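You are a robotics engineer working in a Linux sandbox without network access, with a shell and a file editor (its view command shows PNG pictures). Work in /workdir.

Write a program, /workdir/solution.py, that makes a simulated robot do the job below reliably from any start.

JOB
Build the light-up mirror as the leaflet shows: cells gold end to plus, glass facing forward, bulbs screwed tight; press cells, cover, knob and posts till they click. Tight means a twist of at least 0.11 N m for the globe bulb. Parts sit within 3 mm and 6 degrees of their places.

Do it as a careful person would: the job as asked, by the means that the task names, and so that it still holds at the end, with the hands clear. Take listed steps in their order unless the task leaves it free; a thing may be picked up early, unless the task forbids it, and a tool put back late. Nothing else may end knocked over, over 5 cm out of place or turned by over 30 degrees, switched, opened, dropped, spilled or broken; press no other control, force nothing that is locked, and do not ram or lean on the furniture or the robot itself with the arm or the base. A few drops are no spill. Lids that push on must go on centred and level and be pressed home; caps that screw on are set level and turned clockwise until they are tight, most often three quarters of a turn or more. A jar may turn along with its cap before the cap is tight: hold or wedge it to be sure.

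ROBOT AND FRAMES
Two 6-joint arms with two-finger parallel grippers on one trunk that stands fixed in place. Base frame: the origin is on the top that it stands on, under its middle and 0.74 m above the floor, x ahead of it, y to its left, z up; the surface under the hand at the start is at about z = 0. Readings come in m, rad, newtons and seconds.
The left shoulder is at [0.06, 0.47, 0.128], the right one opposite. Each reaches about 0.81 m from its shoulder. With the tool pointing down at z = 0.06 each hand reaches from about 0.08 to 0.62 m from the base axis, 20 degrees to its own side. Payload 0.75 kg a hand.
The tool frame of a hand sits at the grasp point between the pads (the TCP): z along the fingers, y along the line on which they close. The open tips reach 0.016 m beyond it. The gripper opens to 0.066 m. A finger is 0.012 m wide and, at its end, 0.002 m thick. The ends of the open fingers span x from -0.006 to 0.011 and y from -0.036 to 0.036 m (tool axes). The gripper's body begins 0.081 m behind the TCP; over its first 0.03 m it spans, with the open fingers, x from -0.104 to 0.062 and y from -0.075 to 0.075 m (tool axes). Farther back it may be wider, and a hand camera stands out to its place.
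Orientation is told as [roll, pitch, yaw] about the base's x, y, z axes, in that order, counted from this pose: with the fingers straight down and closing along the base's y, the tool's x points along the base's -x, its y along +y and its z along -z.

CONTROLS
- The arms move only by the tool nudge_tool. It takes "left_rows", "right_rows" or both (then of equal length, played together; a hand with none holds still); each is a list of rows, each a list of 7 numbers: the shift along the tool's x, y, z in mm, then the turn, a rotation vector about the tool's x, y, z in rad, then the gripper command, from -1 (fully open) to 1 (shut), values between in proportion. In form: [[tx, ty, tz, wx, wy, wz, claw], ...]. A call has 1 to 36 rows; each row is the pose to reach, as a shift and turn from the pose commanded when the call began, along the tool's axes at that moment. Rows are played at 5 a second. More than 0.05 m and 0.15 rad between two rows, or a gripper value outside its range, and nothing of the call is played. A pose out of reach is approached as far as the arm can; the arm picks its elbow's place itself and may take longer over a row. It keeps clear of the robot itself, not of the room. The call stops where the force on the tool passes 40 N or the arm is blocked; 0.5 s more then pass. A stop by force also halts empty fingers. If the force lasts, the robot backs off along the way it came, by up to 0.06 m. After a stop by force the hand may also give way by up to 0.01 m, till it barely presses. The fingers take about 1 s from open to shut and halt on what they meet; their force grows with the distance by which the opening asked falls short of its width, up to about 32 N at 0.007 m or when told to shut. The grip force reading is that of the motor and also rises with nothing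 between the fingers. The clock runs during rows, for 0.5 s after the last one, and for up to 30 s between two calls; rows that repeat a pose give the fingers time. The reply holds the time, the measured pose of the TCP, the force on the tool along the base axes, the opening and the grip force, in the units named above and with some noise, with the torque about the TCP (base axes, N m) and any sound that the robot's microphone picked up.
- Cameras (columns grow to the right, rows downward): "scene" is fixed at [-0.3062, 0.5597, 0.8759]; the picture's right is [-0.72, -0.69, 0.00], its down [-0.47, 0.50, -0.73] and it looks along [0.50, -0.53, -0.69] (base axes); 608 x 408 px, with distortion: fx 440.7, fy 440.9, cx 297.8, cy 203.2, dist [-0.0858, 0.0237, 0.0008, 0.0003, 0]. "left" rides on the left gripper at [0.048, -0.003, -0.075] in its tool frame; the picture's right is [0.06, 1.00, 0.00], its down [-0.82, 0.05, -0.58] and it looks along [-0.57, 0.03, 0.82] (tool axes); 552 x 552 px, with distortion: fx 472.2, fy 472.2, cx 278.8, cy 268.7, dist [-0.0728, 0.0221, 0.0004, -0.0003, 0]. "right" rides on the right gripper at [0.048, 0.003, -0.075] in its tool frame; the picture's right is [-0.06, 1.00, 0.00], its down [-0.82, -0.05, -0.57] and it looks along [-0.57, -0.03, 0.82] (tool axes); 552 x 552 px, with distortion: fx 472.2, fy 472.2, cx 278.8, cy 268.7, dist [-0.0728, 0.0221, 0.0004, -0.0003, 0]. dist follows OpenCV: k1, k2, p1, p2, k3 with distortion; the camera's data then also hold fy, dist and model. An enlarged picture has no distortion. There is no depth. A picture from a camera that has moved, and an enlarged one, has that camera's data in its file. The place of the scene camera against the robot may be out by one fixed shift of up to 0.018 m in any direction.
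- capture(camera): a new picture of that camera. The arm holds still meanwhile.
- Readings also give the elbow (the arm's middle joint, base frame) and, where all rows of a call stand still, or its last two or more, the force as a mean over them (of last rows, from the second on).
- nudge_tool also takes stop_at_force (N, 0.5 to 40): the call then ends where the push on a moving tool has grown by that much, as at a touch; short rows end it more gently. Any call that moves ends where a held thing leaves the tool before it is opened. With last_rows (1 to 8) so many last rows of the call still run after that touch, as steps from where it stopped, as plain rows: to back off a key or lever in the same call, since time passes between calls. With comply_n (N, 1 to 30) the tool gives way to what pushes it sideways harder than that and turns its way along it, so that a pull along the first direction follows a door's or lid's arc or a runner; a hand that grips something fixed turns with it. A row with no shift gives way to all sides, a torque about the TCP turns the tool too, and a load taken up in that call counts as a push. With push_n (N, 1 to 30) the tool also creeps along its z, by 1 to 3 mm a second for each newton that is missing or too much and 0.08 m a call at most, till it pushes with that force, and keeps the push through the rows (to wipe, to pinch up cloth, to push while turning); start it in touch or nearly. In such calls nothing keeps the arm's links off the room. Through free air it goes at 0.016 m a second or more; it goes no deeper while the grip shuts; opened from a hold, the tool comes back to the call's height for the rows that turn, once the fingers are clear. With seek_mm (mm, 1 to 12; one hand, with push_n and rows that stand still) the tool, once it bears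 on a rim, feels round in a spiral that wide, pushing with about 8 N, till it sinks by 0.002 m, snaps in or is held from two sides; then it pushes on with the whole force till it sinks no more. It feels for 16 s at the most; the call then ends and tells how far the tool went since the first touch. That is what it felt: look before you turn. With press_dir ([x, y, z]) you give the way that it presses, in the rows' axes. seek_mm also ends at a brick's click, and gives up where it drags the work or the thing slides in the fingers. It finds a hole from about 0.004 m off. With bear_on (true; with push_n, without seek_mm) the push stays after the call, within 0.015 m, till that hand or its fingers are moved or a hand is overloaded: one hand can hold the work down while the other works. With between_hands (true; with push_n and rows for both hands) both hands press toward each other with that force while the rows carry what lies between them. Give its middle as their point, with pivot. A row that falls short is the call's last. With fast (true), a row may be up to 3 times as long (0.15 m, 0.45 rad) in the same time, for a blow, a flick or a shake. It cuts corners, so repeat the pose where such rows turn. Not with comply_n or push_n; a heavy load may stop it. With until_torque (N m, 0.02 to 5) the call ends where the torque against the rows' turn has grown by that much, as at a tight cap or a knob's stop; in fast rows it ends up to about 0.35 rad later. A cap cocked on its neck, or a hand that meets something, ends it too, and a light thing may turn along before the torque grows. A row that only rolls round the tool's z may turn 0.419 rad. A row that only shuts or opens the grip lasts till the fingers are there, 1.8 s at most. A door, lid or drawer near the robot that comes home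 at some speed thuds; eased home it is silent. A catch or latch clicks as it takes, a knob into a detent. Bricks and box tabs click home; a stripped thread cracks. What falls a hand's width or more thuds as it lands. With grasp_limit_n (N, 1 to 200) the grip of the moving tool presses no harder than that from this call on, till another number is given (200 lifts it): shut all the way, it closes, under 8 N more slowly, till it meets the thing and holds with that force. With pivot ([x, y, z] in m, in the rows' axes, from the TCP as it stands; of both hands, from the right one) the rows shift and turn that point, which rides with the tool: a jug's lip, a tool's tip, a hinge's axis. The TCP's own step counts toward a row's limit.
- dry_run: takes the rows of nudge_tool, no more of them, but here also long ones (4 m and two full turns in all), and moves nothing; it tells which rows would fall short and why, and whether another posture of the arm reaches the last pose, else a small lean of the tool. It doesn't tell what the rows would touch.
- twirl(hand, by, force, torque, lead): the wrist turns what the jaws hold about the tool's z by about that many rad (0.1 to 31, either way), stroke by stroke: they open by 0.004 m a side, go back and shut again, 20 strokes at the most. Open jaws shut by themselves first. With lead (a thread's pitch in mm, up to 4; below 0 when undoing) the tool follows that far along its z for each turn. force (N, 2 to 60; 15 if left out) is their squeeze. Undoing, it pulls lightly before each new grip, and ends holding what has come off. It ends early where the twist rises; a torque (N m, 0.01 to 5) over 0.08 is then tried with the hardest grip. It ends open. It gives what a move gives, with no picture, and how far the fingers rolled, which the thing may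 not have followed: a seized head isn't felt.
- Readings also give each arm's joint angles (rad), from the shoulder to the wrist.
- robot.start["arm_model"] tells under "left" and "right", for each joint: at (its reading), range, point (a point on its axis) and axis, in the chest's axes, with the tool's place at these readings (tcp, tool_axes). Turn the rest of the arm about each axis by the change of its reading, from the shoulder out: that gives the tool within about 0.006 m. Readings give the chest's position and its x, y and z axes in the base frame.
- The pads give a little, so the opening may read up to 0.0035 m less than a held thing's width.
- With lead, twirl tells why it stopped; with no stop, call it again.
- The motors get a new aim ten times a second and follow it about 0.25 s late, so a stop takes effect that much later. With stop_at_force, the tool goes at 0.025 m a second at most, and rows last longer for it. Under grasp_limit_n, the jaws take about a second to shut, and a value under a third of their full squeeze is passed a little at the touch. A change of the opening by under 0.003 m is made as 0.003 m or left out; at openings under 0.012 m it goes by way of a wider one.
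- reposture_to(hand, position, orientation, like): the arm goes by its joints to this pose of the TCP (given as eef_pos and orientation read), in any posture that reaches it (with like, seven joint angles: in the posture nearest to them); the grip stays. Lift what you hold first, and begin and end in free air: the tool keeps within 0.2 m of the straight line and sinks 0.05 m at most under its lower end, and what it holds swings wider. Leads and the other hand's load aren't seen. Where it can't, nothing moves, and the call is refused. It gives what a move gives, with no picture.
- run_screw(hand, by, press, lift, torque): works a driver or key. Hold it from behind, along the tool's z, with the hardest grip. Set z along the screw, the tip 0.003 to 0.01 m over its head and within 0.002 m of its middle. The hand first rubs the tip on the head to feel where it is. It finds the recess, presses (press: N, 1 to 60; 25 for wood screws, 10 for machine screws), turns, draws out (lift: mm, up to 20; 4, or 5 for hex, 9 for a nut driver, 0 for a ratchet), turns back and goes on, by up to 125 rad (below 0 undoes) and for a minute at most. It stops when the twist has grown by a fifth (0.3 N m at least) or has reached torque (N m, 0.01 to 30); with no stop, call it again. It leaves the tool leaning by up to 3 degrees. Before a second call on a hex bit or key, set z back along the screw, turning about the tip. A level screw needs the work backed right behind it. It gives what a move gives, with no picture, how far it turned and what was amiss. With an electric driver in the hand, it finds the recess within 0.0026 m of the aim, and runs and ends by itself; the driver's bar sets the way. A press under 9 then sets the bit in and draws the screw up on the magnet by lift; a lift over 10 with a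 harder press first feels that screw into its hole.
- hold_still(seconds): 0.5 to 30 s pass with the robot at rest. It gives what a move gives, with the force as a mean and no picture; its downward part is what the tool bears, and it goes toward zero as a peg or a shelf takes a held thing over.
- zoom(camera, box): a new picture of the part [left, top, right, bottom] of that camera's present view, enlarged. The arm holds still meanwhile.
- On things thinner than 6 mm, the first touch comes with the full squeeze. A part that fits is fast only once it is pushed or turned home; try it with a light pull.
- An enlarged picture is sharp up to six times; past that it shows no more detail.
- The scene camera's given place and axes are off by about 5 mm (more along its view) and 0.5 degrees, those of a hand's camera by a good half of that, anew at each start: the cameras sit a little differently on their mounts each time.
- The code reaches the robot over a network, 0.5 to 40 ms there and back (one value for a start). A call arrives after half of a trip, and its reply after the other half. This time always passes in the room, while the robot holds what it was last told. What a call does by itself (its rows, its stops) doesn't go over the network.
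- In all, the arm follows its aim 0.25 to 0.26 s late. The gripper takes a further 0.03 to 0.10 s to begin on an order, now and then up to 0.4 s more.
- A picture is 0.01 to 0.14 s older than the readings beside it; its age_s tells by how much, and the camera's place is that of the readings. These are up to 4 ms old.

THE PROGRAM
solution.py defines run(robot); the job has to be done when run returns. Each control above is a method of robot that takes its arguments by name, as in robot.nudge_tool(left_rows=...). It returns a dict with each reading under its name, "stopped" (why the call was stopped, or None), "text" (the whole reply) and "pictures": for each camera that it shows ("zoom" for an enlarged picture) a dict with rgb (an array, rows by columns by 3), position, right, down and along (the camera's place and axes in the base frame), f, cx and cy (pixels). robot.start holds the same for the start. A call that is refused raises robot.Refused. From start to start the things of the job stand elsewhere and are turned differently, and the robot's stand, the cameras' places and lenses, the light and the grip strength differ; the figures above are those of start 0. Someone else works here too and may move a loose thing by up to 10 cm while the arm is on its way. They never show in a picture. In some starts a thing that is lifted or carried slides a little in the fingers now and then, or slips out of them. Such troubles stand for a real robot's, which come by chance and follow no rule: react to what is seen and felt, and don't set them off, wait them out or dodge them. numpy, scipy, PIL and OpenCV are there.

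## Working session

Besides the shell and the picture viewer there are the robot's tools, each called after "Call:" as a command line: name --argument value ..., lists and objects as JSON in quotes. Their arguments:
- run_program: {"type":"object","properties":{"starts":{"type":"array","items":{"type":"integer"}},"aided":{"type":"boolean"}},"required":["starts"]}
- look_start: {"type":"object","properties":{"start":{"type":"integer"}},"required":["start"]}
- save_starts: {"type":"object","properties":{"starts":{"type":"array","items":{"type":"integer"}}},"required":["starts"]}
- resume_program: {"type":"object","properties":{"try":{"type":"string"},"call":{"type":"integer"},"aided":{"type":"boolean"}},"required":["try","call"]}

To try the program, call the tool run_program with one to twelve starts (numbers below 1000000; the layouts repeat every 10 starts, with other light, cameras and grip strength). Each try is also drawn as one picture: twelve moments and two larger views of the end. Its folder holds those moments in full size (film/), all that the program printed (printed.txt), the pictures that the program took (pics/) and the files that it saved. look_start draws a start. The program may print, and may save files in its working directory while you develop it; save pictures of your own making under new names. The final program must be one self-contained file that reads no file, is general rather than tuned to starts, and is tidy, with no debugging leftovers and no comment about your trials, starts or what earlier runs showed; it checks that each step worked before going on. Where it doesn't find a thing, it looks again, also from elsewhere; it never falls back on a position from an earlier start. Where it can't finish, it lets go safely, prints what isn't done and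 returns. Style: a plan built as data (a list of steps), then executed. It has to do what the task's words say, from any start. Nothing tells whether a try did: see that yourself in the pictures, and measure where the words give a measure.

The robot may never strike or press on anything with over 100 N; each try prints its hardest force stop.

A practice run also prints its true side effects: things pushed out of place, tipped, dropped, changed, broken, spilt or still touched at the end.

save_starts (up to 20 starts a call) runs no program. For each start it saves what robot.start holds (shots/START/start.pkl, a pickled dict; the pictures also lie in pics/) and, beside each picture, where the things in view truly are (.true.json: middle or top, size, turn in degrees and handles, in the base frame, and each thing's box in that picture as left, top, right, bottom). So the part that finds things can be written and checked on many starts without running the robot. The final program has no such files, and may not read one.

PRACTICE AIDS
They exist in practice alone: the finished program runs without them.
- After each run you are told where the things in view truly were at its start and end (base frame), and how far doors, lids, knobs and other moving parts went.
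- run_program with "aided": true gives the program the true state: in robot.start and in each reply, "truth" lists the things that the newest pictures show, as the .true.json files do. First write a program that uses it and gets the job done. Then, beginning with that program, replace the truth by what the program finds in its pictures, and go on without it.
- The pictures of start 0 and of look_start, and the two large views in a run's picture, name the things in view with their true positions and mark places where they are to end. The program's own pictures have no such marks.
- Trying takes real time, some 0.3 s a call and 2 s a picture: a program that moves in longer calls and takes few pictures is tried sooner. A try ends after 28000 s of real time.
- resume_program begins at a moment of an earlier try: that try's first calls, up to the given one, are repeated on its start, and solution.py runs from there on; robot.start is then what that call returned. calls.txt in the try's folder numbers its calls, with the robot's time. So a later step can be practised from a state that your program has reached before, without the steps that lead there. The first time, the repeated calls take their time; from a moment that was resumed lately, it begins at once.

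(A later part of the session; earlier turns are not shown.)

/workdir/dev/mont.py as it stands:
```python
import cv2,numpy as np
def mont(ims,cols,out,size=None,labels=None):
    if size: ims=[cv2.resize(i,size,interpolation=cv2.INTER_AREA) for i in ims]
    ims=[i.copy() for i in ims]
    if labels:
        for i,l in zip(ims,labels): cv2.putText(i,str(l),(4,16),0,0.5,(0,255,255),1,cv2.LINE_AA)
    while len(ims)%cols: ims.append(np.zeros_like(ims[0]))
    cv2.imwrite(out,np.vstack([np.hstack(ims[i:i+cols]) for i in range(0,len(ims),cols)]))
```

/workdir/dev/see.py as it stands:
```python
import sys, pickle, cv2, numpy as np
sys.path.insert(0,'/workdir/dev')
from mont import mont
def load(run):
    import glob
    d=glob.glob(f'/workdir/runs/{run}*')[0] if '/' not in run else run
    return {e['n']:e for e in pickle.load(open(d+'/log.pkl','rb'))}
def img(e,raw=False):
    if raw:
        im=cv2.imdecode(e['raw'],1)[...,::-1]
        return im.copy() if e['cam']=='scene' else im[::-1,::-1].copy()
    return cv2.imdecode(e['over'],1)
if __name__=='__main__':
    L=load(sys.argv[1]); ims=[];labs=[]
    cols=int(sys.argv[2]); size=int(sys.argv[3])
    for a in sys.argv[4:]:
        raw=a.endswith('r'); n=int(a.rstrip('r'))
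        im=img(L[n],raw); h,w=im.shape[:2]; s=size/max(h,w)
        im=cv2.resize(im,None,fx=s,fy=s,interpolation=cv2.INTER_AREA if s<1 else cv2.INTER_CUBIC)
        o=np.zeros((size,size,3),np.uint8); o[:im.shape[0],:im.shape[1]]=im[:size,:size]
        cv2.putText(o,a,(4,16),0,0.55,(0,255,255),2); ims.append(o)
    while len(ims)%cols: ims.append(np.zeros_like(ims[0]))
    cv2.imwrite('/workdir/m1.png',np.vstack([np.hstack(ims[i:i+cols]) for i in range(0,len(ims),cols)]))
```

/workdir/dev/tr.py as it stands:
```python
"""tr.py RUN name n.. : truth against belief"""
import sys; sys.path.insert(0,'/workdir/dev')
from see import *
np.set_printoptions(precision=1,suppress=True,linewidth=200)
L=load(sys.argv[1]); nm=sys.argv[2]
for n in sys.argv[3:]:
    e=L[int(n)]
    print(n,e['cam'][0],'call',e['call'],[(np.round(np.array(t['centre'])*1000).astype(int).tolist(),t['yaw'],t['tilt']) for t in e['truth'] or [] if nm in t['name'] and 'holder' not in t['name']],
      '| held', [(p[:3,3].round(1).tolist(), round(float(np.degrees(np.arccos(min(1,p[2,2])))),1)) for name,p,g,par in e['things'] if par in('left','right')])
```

View /workdir/m1.png

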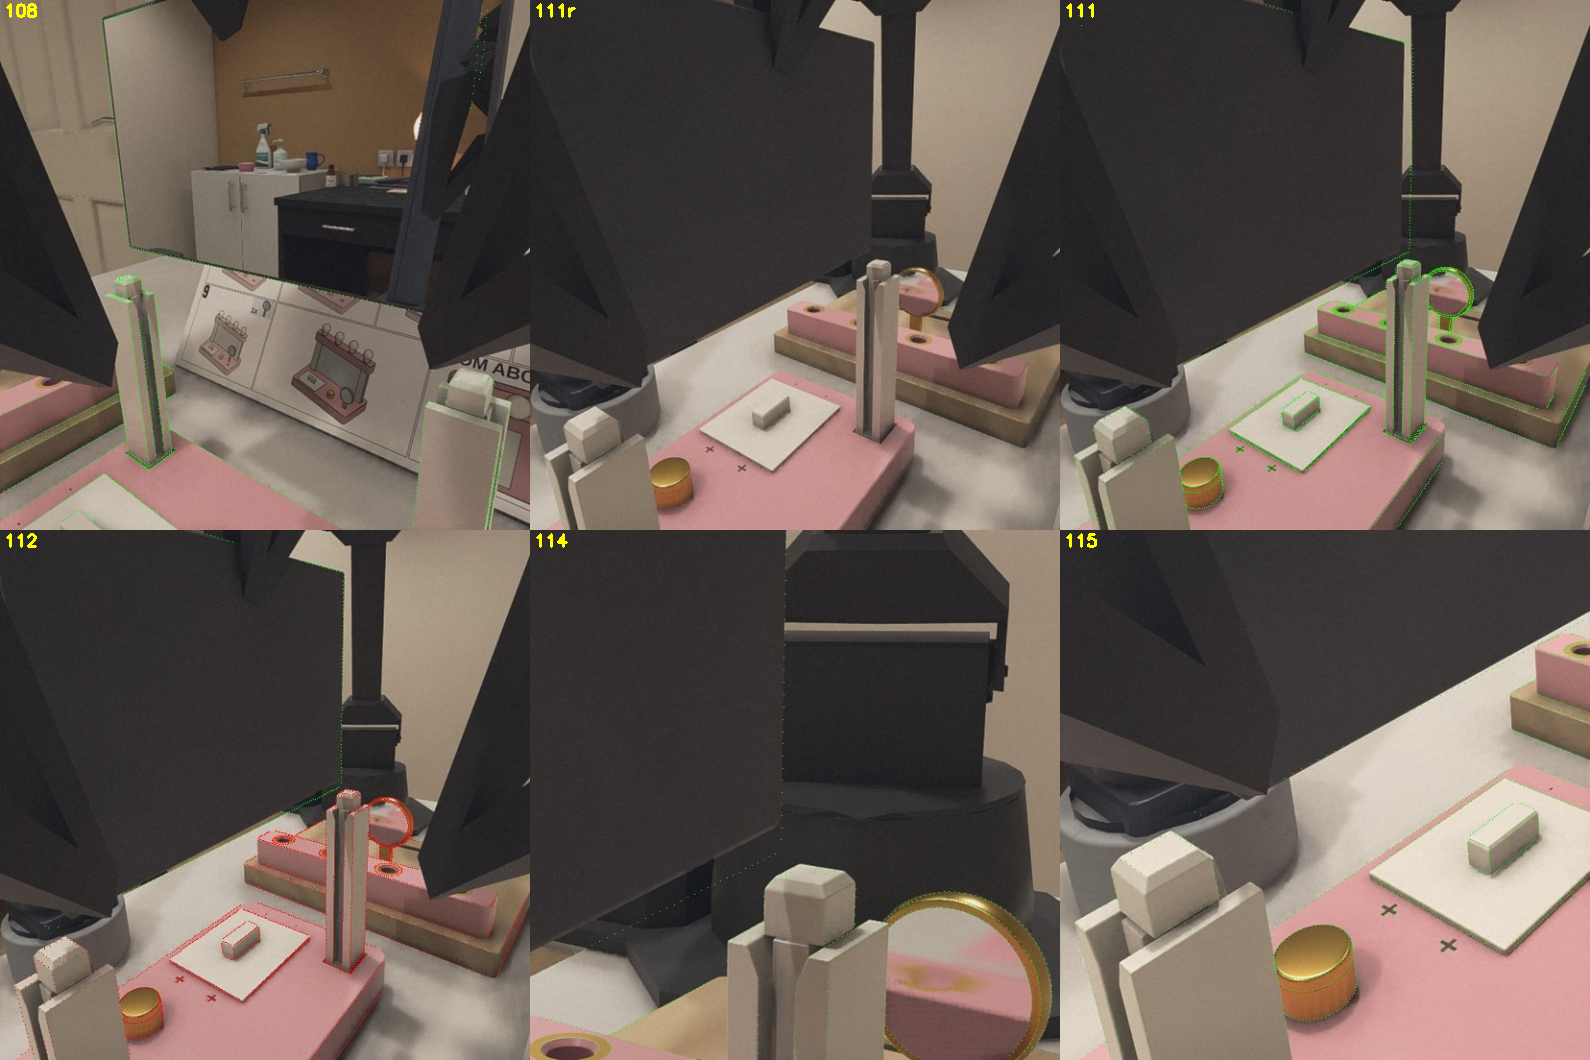

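```bash
cd /workdir; grep -n -B12 -A3 "held thing left" runs/015_start2/dbg.txt | cut -c1-170; grep -n "==" runs/015_start2/dbg.txt; for s in 41 44; do echo "--- $s"; grep -B7 "Traceback" runs/026_start$s/dbg.txt | cut -c1-220 | grep -v steady;  done; echo; for s in 43 46; do grep "tight\|screwed\|left \[" runs/026_start$s/dbg.txt | tail -13; done
```

```text
89-more j6 -1.23 lag 10.9 T 0.16 F [2.7, -2.7, 0.9] w 29.7 9.9 [1.59 3.18 2.85] None
90-more j6 -1.28 lag 9.2 T 0.13 F [-0.4, 0.8, -0.4] w 29.7 9.2 [1.89 3.28 2.96] None
91-more j6 -1.32 lag 0.9 T 0.03 F [-0.8, 4.2, -0.1] w 29.5 9.8 [2.08 3.67 3.35] None
92-more j6 -1.36 lag 2.8 T 0.07 F [-1.2, 3.8, -0.5] w 29.3 9.8 [2.18 3.77 3.55] None
93-more j6 -1.4 lag 3.5 T 0.11 F [2.4, -4.2, 3.8] w 29.0 9.9 [2.38 3.87 3.65] None
94-  truth [('b rail', [0.221, 0.001, 0.166], -90.0, 2), ('e bulb', [0.22, 0.094, 0.194], -55.0, 2), ('plinth', [0.176, 0.0, 0.021], -90.0, 0)]
95-more j6 -1.44 lag 6.1 T 0.09 F [2.6, -3.4, 3.6] w 28.8 9.8 [2.87 3.87 3.65] None
96-more j6 -1.48 lag 4.8 T 0.14 F [1.4, -4.3, 3.1] w 28.5 10.2 [3.16 4.07 3.75] None
97-more j6 -1.53 lag -4.0 T 0.06 F [2.1, -3.3, 3.4] w 28.3 9.2 [3.26 4.07 3.85] None
98-more j6 -1.56 lag -0.4 T 0.04 F [2.3, -1.6, 1.9] w 27.8 9.4 [3.06 4.07 3.93] None
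99-more j6 -1.6 lag -0.5 T 0.03 F [1.4, -2.4, 2.6] w 27.2 9.7 [3.16 4.07 4.14] None
100-  truth [('b rail', [0.22, 0.001, 0.166], -90.0, 4), ('e bulb', [0.218, 0.094, 0.194], -55.0, 4), ('plinth', [0.176, 0.0, 0.021], -90.0, 0)]
101:   ! nudge_tool {'stopped': 'stopped in row 4 (left hand): the held thing left the tool; the commanded pose is now the measured one', 'stopped in row 4 (left hand)': 
102:more j6 -1.65 lag -0.0 T 0.02 F [2.2, -3.4, 1.9] w 0.0 23.3 [3.17 4.07 4.71] stopped in row 4 (left hand): the held thing left the tool; the commanded pose is now the
103-more j6 -1.68 lag 10.5 T 0.03 F [4.4, -8.8, 1.0] w 0.0 23.0 [ 2.29  5.76 12.68] None
104-more j6 -1.73 lag 4.3 T -0.04 F [1.4, -4.1, -2.2] w 0.0 23.7 [ 2.88  6.45 13.18] None
105-more j6 -1.77 lag 5.6 T 0.07 F [0.3, -1.8, -2.2] w 0.0 23.2 [ 2.97  6.75 13.48] None
1:== 8 bulb call 231 None
31:== 9 bulb call 265 512.2
--- 41
  #142 l  bulb:403/1.00/0.91 bulb:418/1.00/1.00 post:482/0.96/1.00 rail:3501/0.81/1.00
hover [-0.6   0.07 10.  ]
  down [-0.48  0.52  4.62] -0.01 []
  down [-0.75  0.46  0.15] 0.74 []
  #143 l  plinth:353/0.74/0.87 bulb t:377/1.00/1.00 cover:79/0.93/1.00 bulb:246/0.21/0.99! bulb:227/0.97/0.84 bulb:58/0.98/0.76 bulb:39/1.00/1.00! post:514/0.88/1.00 post:264/1.00/1.00 mirror:27/1.00/1.00! rail:1801/0.35
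held 30.9 [-1.1  1.6 -0.8  0.8  2.1 -0.5]
Traceback (most recent call last):
--- 44
  #166 l  bulb:395/0.97/1.00 rail:2256/0.76/0.99
hover [ 0.14  0.43 11.35]
  down [0.14 0.1  4.55] -0.1 []
  down [-0.99  1.1   0.3 ] 0.56 []
  #167 l  plinth:573/0.87/0.75 bulb t:172/1.00/1.00 frame :28/1.00/1.00! cover:519/0.82/0.99 bulb:228/0.90/0.48 post:434/0.82/1.00 post:751/0.97/1.00 mirror:57/1.00/1.00 rail:1394/0.78/0.99
held 31.1 [-0.2  0.2  0.5 -0.2  0.4  0.1]
lowered [-0.63  0.83 -0.24]
Traceback (most recent call last):
--
  #180 l  bulb:593/1.00/0.88 bulb:417/0.95/1.00 post:500/0.80/1.00 rail:3543/0.79/0.99
hover [ 0.28  0.1  10.8 ]
  down [0.42 0.78 5.1 ] 0.38 []
  down [0.24 1.2  0.4 ] 1.22 []
  #181 l  plinth:380/0.71/0.88 bulb t:382/1.00/1.00 cover:98/0.81/1.00 bulb:318/0.38/1.00! bulb:235/0.97/0.67 bulb:52/0.97/1.00 bulb:43/0.92/1.00 post:510/0.86/1.00 post:255/0.98/1.00 rail:1818/0.31/0.98!
held 31.1 [ 0.5  0.4 -0.8 -0.2 -0.4  0.6]
Traceback (most recent call last):

left [ 0.  -0.4 -0.1 -0.1 -0.2 -0. ]
tight True j6 -0.66 T 0.05 w 31.3 [-0.12  1.7  -5.73]
screwed [0.1 0.5 0.1 0.1 0.2 0. ]
left [-0.4 -0.4 -0.  -0.2 -0.  -0.3]
tight True j6 -0.66 T 0.08 w 31.3 [-0.73  1.14 -5.74]
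screwed [ 0.1  0.3  0.2 -0.2  0.1 -0. ]
left [-0.6 -0.4 -0.  -0.1  0.5  0.1]
tight True j6 -0.66 T 0.02 w 31.0 [-0.84  0.28 -4.18]
screwed [-0.  -0.2  0.2  0.1 -0.1 -0. ]
left [ 0.1  0.4  0.   0.8 -0.5  0.1]
tight True j6 0.62 T 0.04 w 31.3 [ 0.53 -0.59 -4.69]
screwed [-0.4 -0.2 -0.7 -0.1  0.2  0. ]
left [-0.3 -0.7 -0.1 -0.3  2.1 -0. ]
left [ 0.1 -0.3 -0.1 -0.2 -0.1 -0.3]
tight True j6 -0.68 T 0.02 w 31.1 [ 0.14  1.89 -5.33]
screwed [ 0.1  0.4  0.   0.2  0.1 -0. ]
left [-0.3 -0.4 -0.2  0.   0.3 -0.1]
tight True j6 -0.68 T 0.07 w 31.4 [-0.6   2.39 -3.42]
screwed [ 0.2  0.4  0.   0.1  0.2 -0. ]
left [-0.   0.2  0.   0.6  0.  -0.2]
tight True j6 1.37 T 0.03 w 30.7 [-1.84 -0.38 -6.71]
screwed [-0.1  0.   0.3 -0.  -0.3  0. ]
left [-0.2  0.1  0.   0.4 -0.1 -0.2]
tight True j6 0.59 T 0.02 w 31.4 [-0.18 -0.86 -4.95]
screwed [-0.1  0.  -1.1 -0.  -0.1 -0. ]
left [-0.4 -0.  -0.1 -0.1 -0.  -0.2]
```

```bash
cd /workdir; for s in 43 46; do awk '/== 13/{f=1} /== 16/{f=0} f' runs/026_start$s/dbg.txt | grep "==\|stroke\|tight\|screwed\|grasp r\|stopped" | cut -c1-120; done; python dev/see.py 026_start41 3 530 142 143 143r; cp m1.png m2.png;  python dev/see.py 026_start44 3 530 180 181 181r; python -c "
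import cv2,numpy as np; cv2.imwrite('m1.png',np.vstack([cv2.imread('m2.png'),cv2.imread('m1.png')]))"
```

```text
== 13 bulb screw call 746 1386.0
stroke j6 1.38 T 0.09 w 30.8 [ 0.36  0.1  -0.39]
stroke j6 1.37 T 0.07 w 31.3 [ 0.96 -0.19  1.52]
stroke j6 1.37 T 0.06 w 31.5 [-0.04 -0.21 -0.69]
stroke j6 1.37 T 0.06 w 31.5 [ 0.67 -0.71 -0.39]
stroke j6 1.37 T 0.02 w 31.5 [ 0.57 -0.82 -1.48]
stroke j6 1.37 T 0.04 w 31.3 [ 1.07 -0.72 -1.87]
stroke j6 1.37 T 0.04 w 31.1 [ 1.27 -0.63 -3.97]
   ! 796 nudge_tool {'stopped': 'stopped in row 8 (right hand): the torque grew by the amount asked; the commanded pose 
stroke j6 -0.74 T -0.15 w 31.3 [-0.84  0.28 -3.58]
   ! 798 nudge_tool {'stopped': 'stopped in row 10 (right hand): the torque grew by the amount asked; the commanded pose
tight True j6 -0.66 T 0.02 w 31.0 [-0.84  0.28 -4.18]
screwed [-0.  -0.2  0.2  0.1 -0.1 -0. ]
== 14 bulb set call 803 1529.6
grasp right 0/0 [   2.2    1.2   48.5   46.6 -173.9    0. ] [  0.  -93.   23.5   0.    0.   30. ]
== 15 bulb screw call 852 1617.5
stroke j6 1.37 T 0.05 w 30.8 [-0.88 -0.19 -1.53]
stroke j6 1.37 T 0.08 w 31.1 [-0.47 -1.09 -1.42]
stroke j6 1.36 T 0.08 w 31.1 [-0.07 -0.9  -2.33]
stroke j6 1.37 T 0.05 w 31.3 [-0.07 -1.1  -3.31]
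stroke j6 1.37 T 0.04 w 31.3 [ 0.23 -1.3  -4.41]
stroke j6 1.37 T 0.04 w 31.5 [-0.27 -1.2  -4.61]
   ! 897 nudge_tool {'stopped': 'stopped in row 20 (right hand): the torque grew by the amount asked; the commanded pose
stroke j6 0.47 T -0.09 w 31.5 [ 0.53 -0.7  -4.6 ]
   ! 899 nudge_tool {'stopped': 'stopped in row 13 (right hand): the torque grew by the amount asked; the commanded pose
tight True j6 0.62 T 0.04 w 31.3 [ 0.53 -0.59 -4.69]
screwed [-0.4 -0.2 -0.7 -0.1  0.2  0. ]
== 13 bulb screw call 763 1381.5
stroke j6 1.38 T 0.08 w 30.0 [-0.71 -0.39 -1.9 ]
stroke j6 1.38 T 0.06 w 30.7 [-1.03 -1.   -1.33]
stroke j6 1.38 T 0.04 w 31.4 [-0.43 -0.9  -0.85]
stroke j6 1.38 T 0.02 w 31.4 [-1.92 -0.4  -2.13]
stroke j6 1.38 T 0.04 w 31.4 [-0.93 -0.19 -4.43]
stroke j6 1.38 T 0.05 w 31.1 [-0.34 -0.59 -4.65]
   ! 807 nudge_tool {'stopped': 'stopped in row 28 (right hand): the torque grew by the amount asked; the commanded pose
stroke j6 1.26 T -0.1 w 31.1 [-1.34 -0.48 -6.72]
   ! 809 nudge_tool {'stopped': 'stopped in row 11 (right hand): the torque grew by the amount asked; the commanded pose
tight True j6 1.37 T 0.03 w 30.7 [-1.84 -0.38 -6.71]
screwed [-0.1  0.   0.3 -0.  -0.3  0. ]
== 14 bulb set call 814 1509.5
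grasp right 0/0 [   2.2    1.2   48.5   46.6 -173.9    0. ] [  0.  -93.   23.5   0.    0.   30. ]
== 15 bulb screw call 863 1587.1
stroke j6 1.39 T 0.05 w 30.7 [-0.86  0.17 -0.94]
stroke j6 1.39 T 0.03 w 31.1 [-0.57 -0.34 -1.19]
stroke j6 1.39 T 0.03 w 31.1 [-0.88 -0.74 -1.19]
stroke j6 1.39 T 0.05 w 31.4 [-0.88 -0.74 -2.59]
stroke j6 1.39 T 0.06 w 31.4 [-1.29 -0.93 -3.4 ]
stroke j6 1.39 T 0.07 w 31.4 [-1.69 -0.72 -4.18]
   ! 908 nudge_tool {'stopped': 'stopped in row 20 (right hand): the torque grew by the amount asked; the commanded pose
stroke j6 0.47 T -0.13 w 31.4 [ 0.01 -0.92 -4.6 ]
   ! 910 nudge_tool {'stopped': 'stopped in row 10 (right hand): the torque grew by the amount asked; the commanded pose
tight True j6 0.59 T 0.02 w 31.4 [-0.18 -0.86 -4.95]
screwed [-0.1  0.  -1.1 -0.  -0.1 -0. ]
```

View /workdir/m1.png

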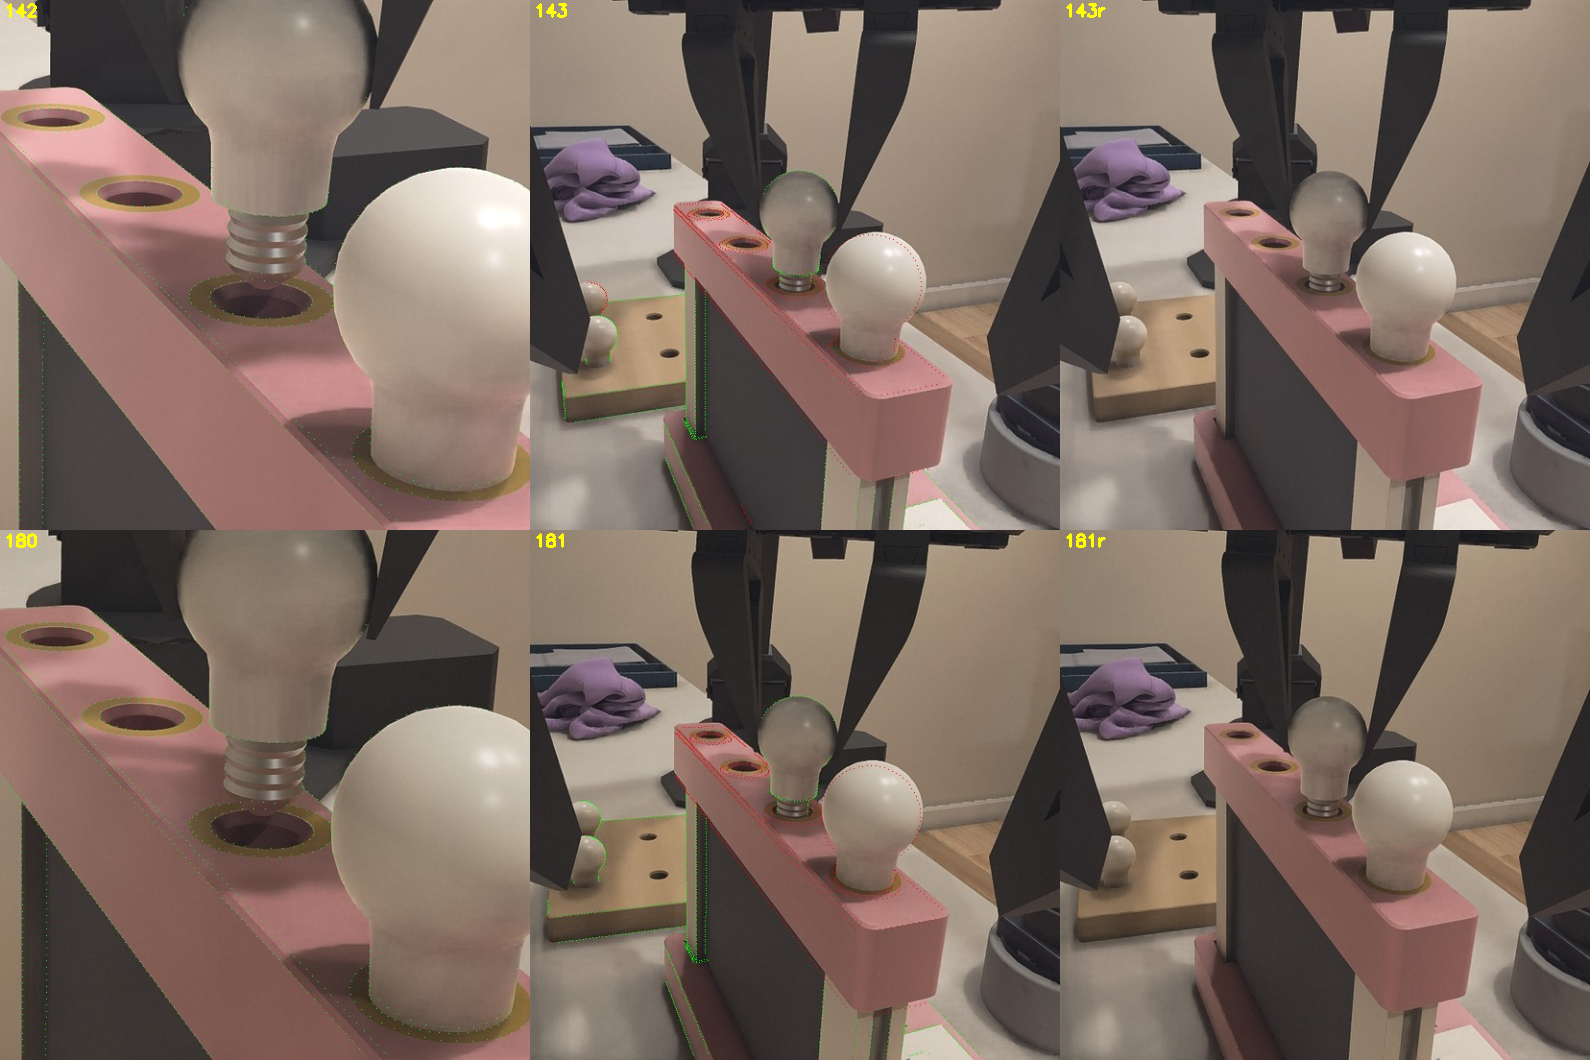

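```bash
cd /workdir; python dev/tr.py 026_start48 mirror 97 107 108 110 111 112 114 116 117 118 120 | cut -c1-200;  python dev/tr.py 026_start47 mirror $(grep -A60 "== 6" runs/026_start47/dbg.txt | grep "#" | sed 's/ *#\([0-9]*\).*/\1/' | head -16)| cut -c1-200; awk '/== 5/{f=1} /== 8/{f=0} f' runs/026_start47/dbg.txt | grep "==\|held\|acq\|hover\|lowered\|left" | cut -c1-120
```

```text
97 r call 448 [([221, 0, 223], -90.0, 0), ([436, 7, 133], -91.0, 0), ([176, 0, 21], -90.0, 0)] | held [([222.5, 2.3, 163.3], 0.4)]
107 l call 498 [([219, -6, 242], -90.0, 1), ([176, 0, 21], -90.0, 0), ([436, 7, 133], -91.0, 0)] | held [([220.9, 6.1, 182.0], 0.8)]
108 r call 502 [([219, -6, 242], -90.0, 0), ([176, 0, 21], -90.0, 0), ([436, 7, 133], -91.0, 0)] | held [([221.7, 2.9, 182.5], 0.2)]
110 r call 507 [([219, -6, 242], -90.0, 1), ([176, 0, 21], -90.0, 0), ([436, 7, 133], -91.0, 0)] | held [([221.9, 2.5, 182.3], 0.4)]
111 r call 511 [([221, -5, 231], -89.0, 0), ([436, 7, 133], -91.0, 0), ([176, 0, 21], -90.0, 0)] | held [([223.8, 3.7, 170.6], 0.3)]
112 r call 511 [([221, -5, 231], -89.0, 0), ([436, 7, 133], -91.0, 0), ([176, 0, 21], -90.0, 0)] | held [([224.1, -8.4, 170.6], 0.4)]
114 r call 516 [([221, -5, 232], -89.0, 0), ([436, 7, 133], -91.0, 0), ([176, 0, 21], -90.0, 0)] | held [([224.3, -8.5, 171.1], 0.4)]
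116 r call 522 [([220, 6, 224], -89.0, 1), ([436, 7, 133], -91.0, 0), ([176, 0, 21], -90.0, 0)] | held [([223.1, 2.5, 164.9], 0.4)]
117 r call 532 [([216, 12, 200], -90.0, 15), ([436, 7, 133], -91.0, 0), ([176, 0, 21], -90.0, 0)] | held [([219.4, -7.6, 141.6], 2.8)]
118 r call 532 [([216, 12, 200], -90.0, 15), ([436, 7, 133], -91.0, 0), ([176, 0, 21], -90.0, 0)] | held [([216.9, 30.9, 142.6], 15.1)]
120 r call 536 [([221, -2, 224], -90.0, 0), ([436, 7, 133], -91.0, 0), ([176, 0, 21], -90.0, 0)] | held [([221.3, 1.5, 163.9], 0.3)]
85 l call 377 [([170, 326, 66], 4.0, 0), ([175, -1, 21], -90.0, 0)] | held []
86 l call 382 [([170, 326, 66], 4.0, 0), ([175, -1, 21], -90.0, 0)] | held []
87 l call 388 [([166, 330, 84], 5.0, 1), ([175, -1, 21], -90.0, 0)] | held [([165.7, 328.9, 36.9], 0.6)]
88 l call 391 [([220, 2, 224], -90.0, 1), ([175, -1, 21], -90.0, 0), ([443, 14, 133], -88.0, 0)] | held [([216.1, 2.9, 177.6], 1.1)]
89 r call 394 [([220, 1, 224], -90.0, 1), ([175, -1, 21], -90.0, 0), ([443, 14, 133], -88.0, 0)] | held [([216.2, 0.5, 177.1], 0.6)]
90 r call 394 [([220, 1, 224], -90.0, 1), ([175, -1, 21], -90.0, 0), ([443, 14, 133], -88.0, 0)] | held [([218.5, 2.7, 165.0], 0.5)]
91 r call 396 [([220, 1, 225], -90.0, 1), ([175, -1, 21], -90.0, 0), ([443, 14, 133], -88.0, 0)] | held [([218.8, 2.6, 165.0], 0.5)]
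92 r call 398 [([220, 1, 225], -90.0, 1), ([175, -1, 21], -90.0, 0), ([443, 14, 133], -88.0, 0)] | held [([219.0, 2.6, 165.1], 0.6)]
93 r call 402 [([220, 1, 229], -90.0, 1), ([443, 14, 133], -88.0, 0), ([175, -1, 21], -90.0, 0)] | held [([217.0, 2.9, 169.6], 0.6)]
94 r call 404 [([220, 1, 229], -90.0, 1), ([443, 14, 133], -88.0, 0), ([175, -1, 21], -90.0, 0)] | held [([216.7, 3.4, 169.9], 0.7)]
95 r call 407 [([220, 1, 230], -90.0, 1), ([443, 14, 133], -88.0, 0), ([175, -1, 21], -90.0, 0)] | held [([216.5, 3.9, 170.2], 0.8)]
96 r call 412 [([221, -2, 223], -90.0, 1), ([443, 14, 133], -88.0, 0), ([175, -1, 21], -90.0, 0)] | held [([217.7, 0.0, 163.7], 0.2)]
97 r call 413 [([221, -2, 223], -90.0, 1), ([443, 14, 133], -88.0, 0), ([175, -1, 21], -90.0, 0)] | held [([217.8, 0.1, 163.8], 0.2)]
98 r call 421 [([221, 0, 205], -90.0, 3), ([443, 14, 133], -88.0, 0), ([175, -1, 21], -90.0, 0)] | held [([218.1, -0.6, 145.9], 2.8)]
99 r call 425 [([222, -2, 224], -90.0, 1), ([443, 14, 133], -88.0, 0), ([175, -1, 21], -90.0, 0)] | held [([218.1, 0.8, 164.8], 0.1)]
100 r call 426 [([222, -2, 224], -90.0, 1), ([443, 14, 133], -88.0, 0), ([175, -1, 21], -90.0, 0)] | held [([218.0, 1.0, 164.8], 0.2)]
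== 5 post press call 316 555.8
grasp left 0/0 [  0.   -2.5 136.  127.3 127.3   0. ] [ 45. 100.   6.   0.   0.   0.]
held 19.1 [-0.5 -0.6 -0.6  0.1  0.2  0.2]
held 19.1 [-0.  -0.9 -0.6 -0.1  0.   0.3]
held 19.1 [ 0.1 -0.1  2.7  0.3  0.   0.2]
hover [-0.68  0.05 26.01]
held 19.1 [ 0.5 -4.2  3.1 -1.7 -0.2 -0. ]
lowered [ 0.41 -0.04  0.69]
left [ 0.3  0.5 -0.   0.2 -0.1  0. ]
== 6 mirror set call 372 645.1
grasp left 18/0 [ -0.    0.1 113.4 117.6 117.6 -18.6] [45.  0. 30.  0.  0.  0.]
held 5.1 [ 1.1 -0.2 -0.1  0.2  0.3 -0. ]
held 5.1 [ 1.1  0.4 -0.3  0.5  0.3 -0. ]
  #90 r acquire mirror 0.99 0s mirror:883/0.99/1.00
held 5.1 [-0.3 -0.1 12.9  0.9  0.8 -0.1]
held 5.1 [ 0.1 -0.6 12.8  1.   0.6 -0.1]
hover [ -0.93  -0.03 133.85   0.14  -0.03 133.79]
held 5.1 [ 0.9 -0.6 12.5  1.3  0.1  0.1]
lowered [ -0.58  -0.59 120.39   0.47  -0.81 111.43]
hover [  0.36   0.87 134.78  -0.67   0.87 134.76]
held 5.1 [ 1.  -0.7 13.6  1.4  0.1  0.1]
lowered [-0.62  0.95 -1.12 -0.43  0.95 -0.85]
left [ 2.3  1.  -0.7  0.3 -0.9 -0.5]
== 7 rail set call 450 770.5
grasp left 0/0 [  0.   -2.5  27.  127.3 127.3   0. ] [ 45.    0.  150.2   0.    0.    0. ]
held 32.0 [ 0.1 -0.4 -1.8 -0.1 -0.6 -0.2]
held 31.6 [ 0.2 -0.9  0.  -0.1 -0.7 -0.1]
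held 31.6 [ 0.3 -0.8  0.   0.  -0.6 -0.1]
  #113 r acquire rail 0.76 0s rail:1219/0.76/0.99
held 31.6 [ 0.  -8.   0.6 -0.1 -0.1 -0.1]
hover [ 0.81 -0.04 14.21  0.88 -0.04 14.07]
held 31.6 [-0.5 -9.2  1.  -1.9  0.7 -0. ]
lowered [ 1.62  0.19 10.63  1.82  0.19 10.34]
hover [ 0.52  0.78 13.27  0.67  0.78 13.31]
held 31.6 [ -0.6 -10.5   1.3  -3.5   1.1   0. ]
lowered [ 1.49  1.34 10.41  1.59  1.34  9.96]
hover [-0.12 -0.3  12.78  0.34 -0.3  12.79]
held 31.6 [ -0.8 -12.3   1.2  -4.8   1.4   0.1]
lowered [ 0.03  1.67 10.58 -0.07  1.67 10.29]
  #126 r acquire rail 0.89 1s rail:1110/0.89/1.00
held 31.6 [-0.6 -2.   0.1 -4.8  0.9 -0.1]
hover [-0.97  0.27 14.11 -0.66  0.27 14.76]
held 31.6 [-0.2 -2.2  0.2 -4.9  0.  -0.1]
lowered [-0.24  0.46  0.13 -0.47  0.46  0.14]
left [-0.5  0.4  0.3  0.   0.8  0.1]
```

```bash
cd /workdir; for r in runs/01[6-9]* runs/02[0-6]*; do [ -f $r/dbg.txt ] && { awk -v r=$(basename $r) '/^== /{s=$2 $3; first=1} /^held/{gsub(/[\[\]]/," "); if(first){o=o " " ; z0=$5; w0=$2; if($5>2.5) out=out sprintf(" %s:first %s",s,$5)} else if(pre && $5-z0>1.5) out=out sprintf(" %s:%+.1f(w%+.1f)",s,$5-z0,$2-w0); z0=$5; w0=$2; if(first) pre=1; first=0} /^  down/{pre=0} END{if(out!="")print r, out}' $r/dbg.txt; }; done
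```

```text
020_start5  2cover:+5.5(w+0.0) 3knob:+2.7(w+0.0)
020_start6  0cell:first 3.9 0cell:first 5.5 0cell:first 6. 0cell:first 15.1 0cell:first 5.5 0cell:first 6. 0cell:+2.2(w+0.0) 0cell:+3.4(w+0.0)
024_start33  3knob:+1.9(w+0.2)
024_start38  3knob:+2.6(w+0.0)
024_start39  3knob:+3.4(w+0.0)
026_start42  1cell:+2.3(w+0.0) 16magnifier:+12.5(w+0.1)
026_start47  5post:+3.3(w+0.0) 6mirror:+13.2(w+0.0) 7rail:+1.8(w-0.4)
```

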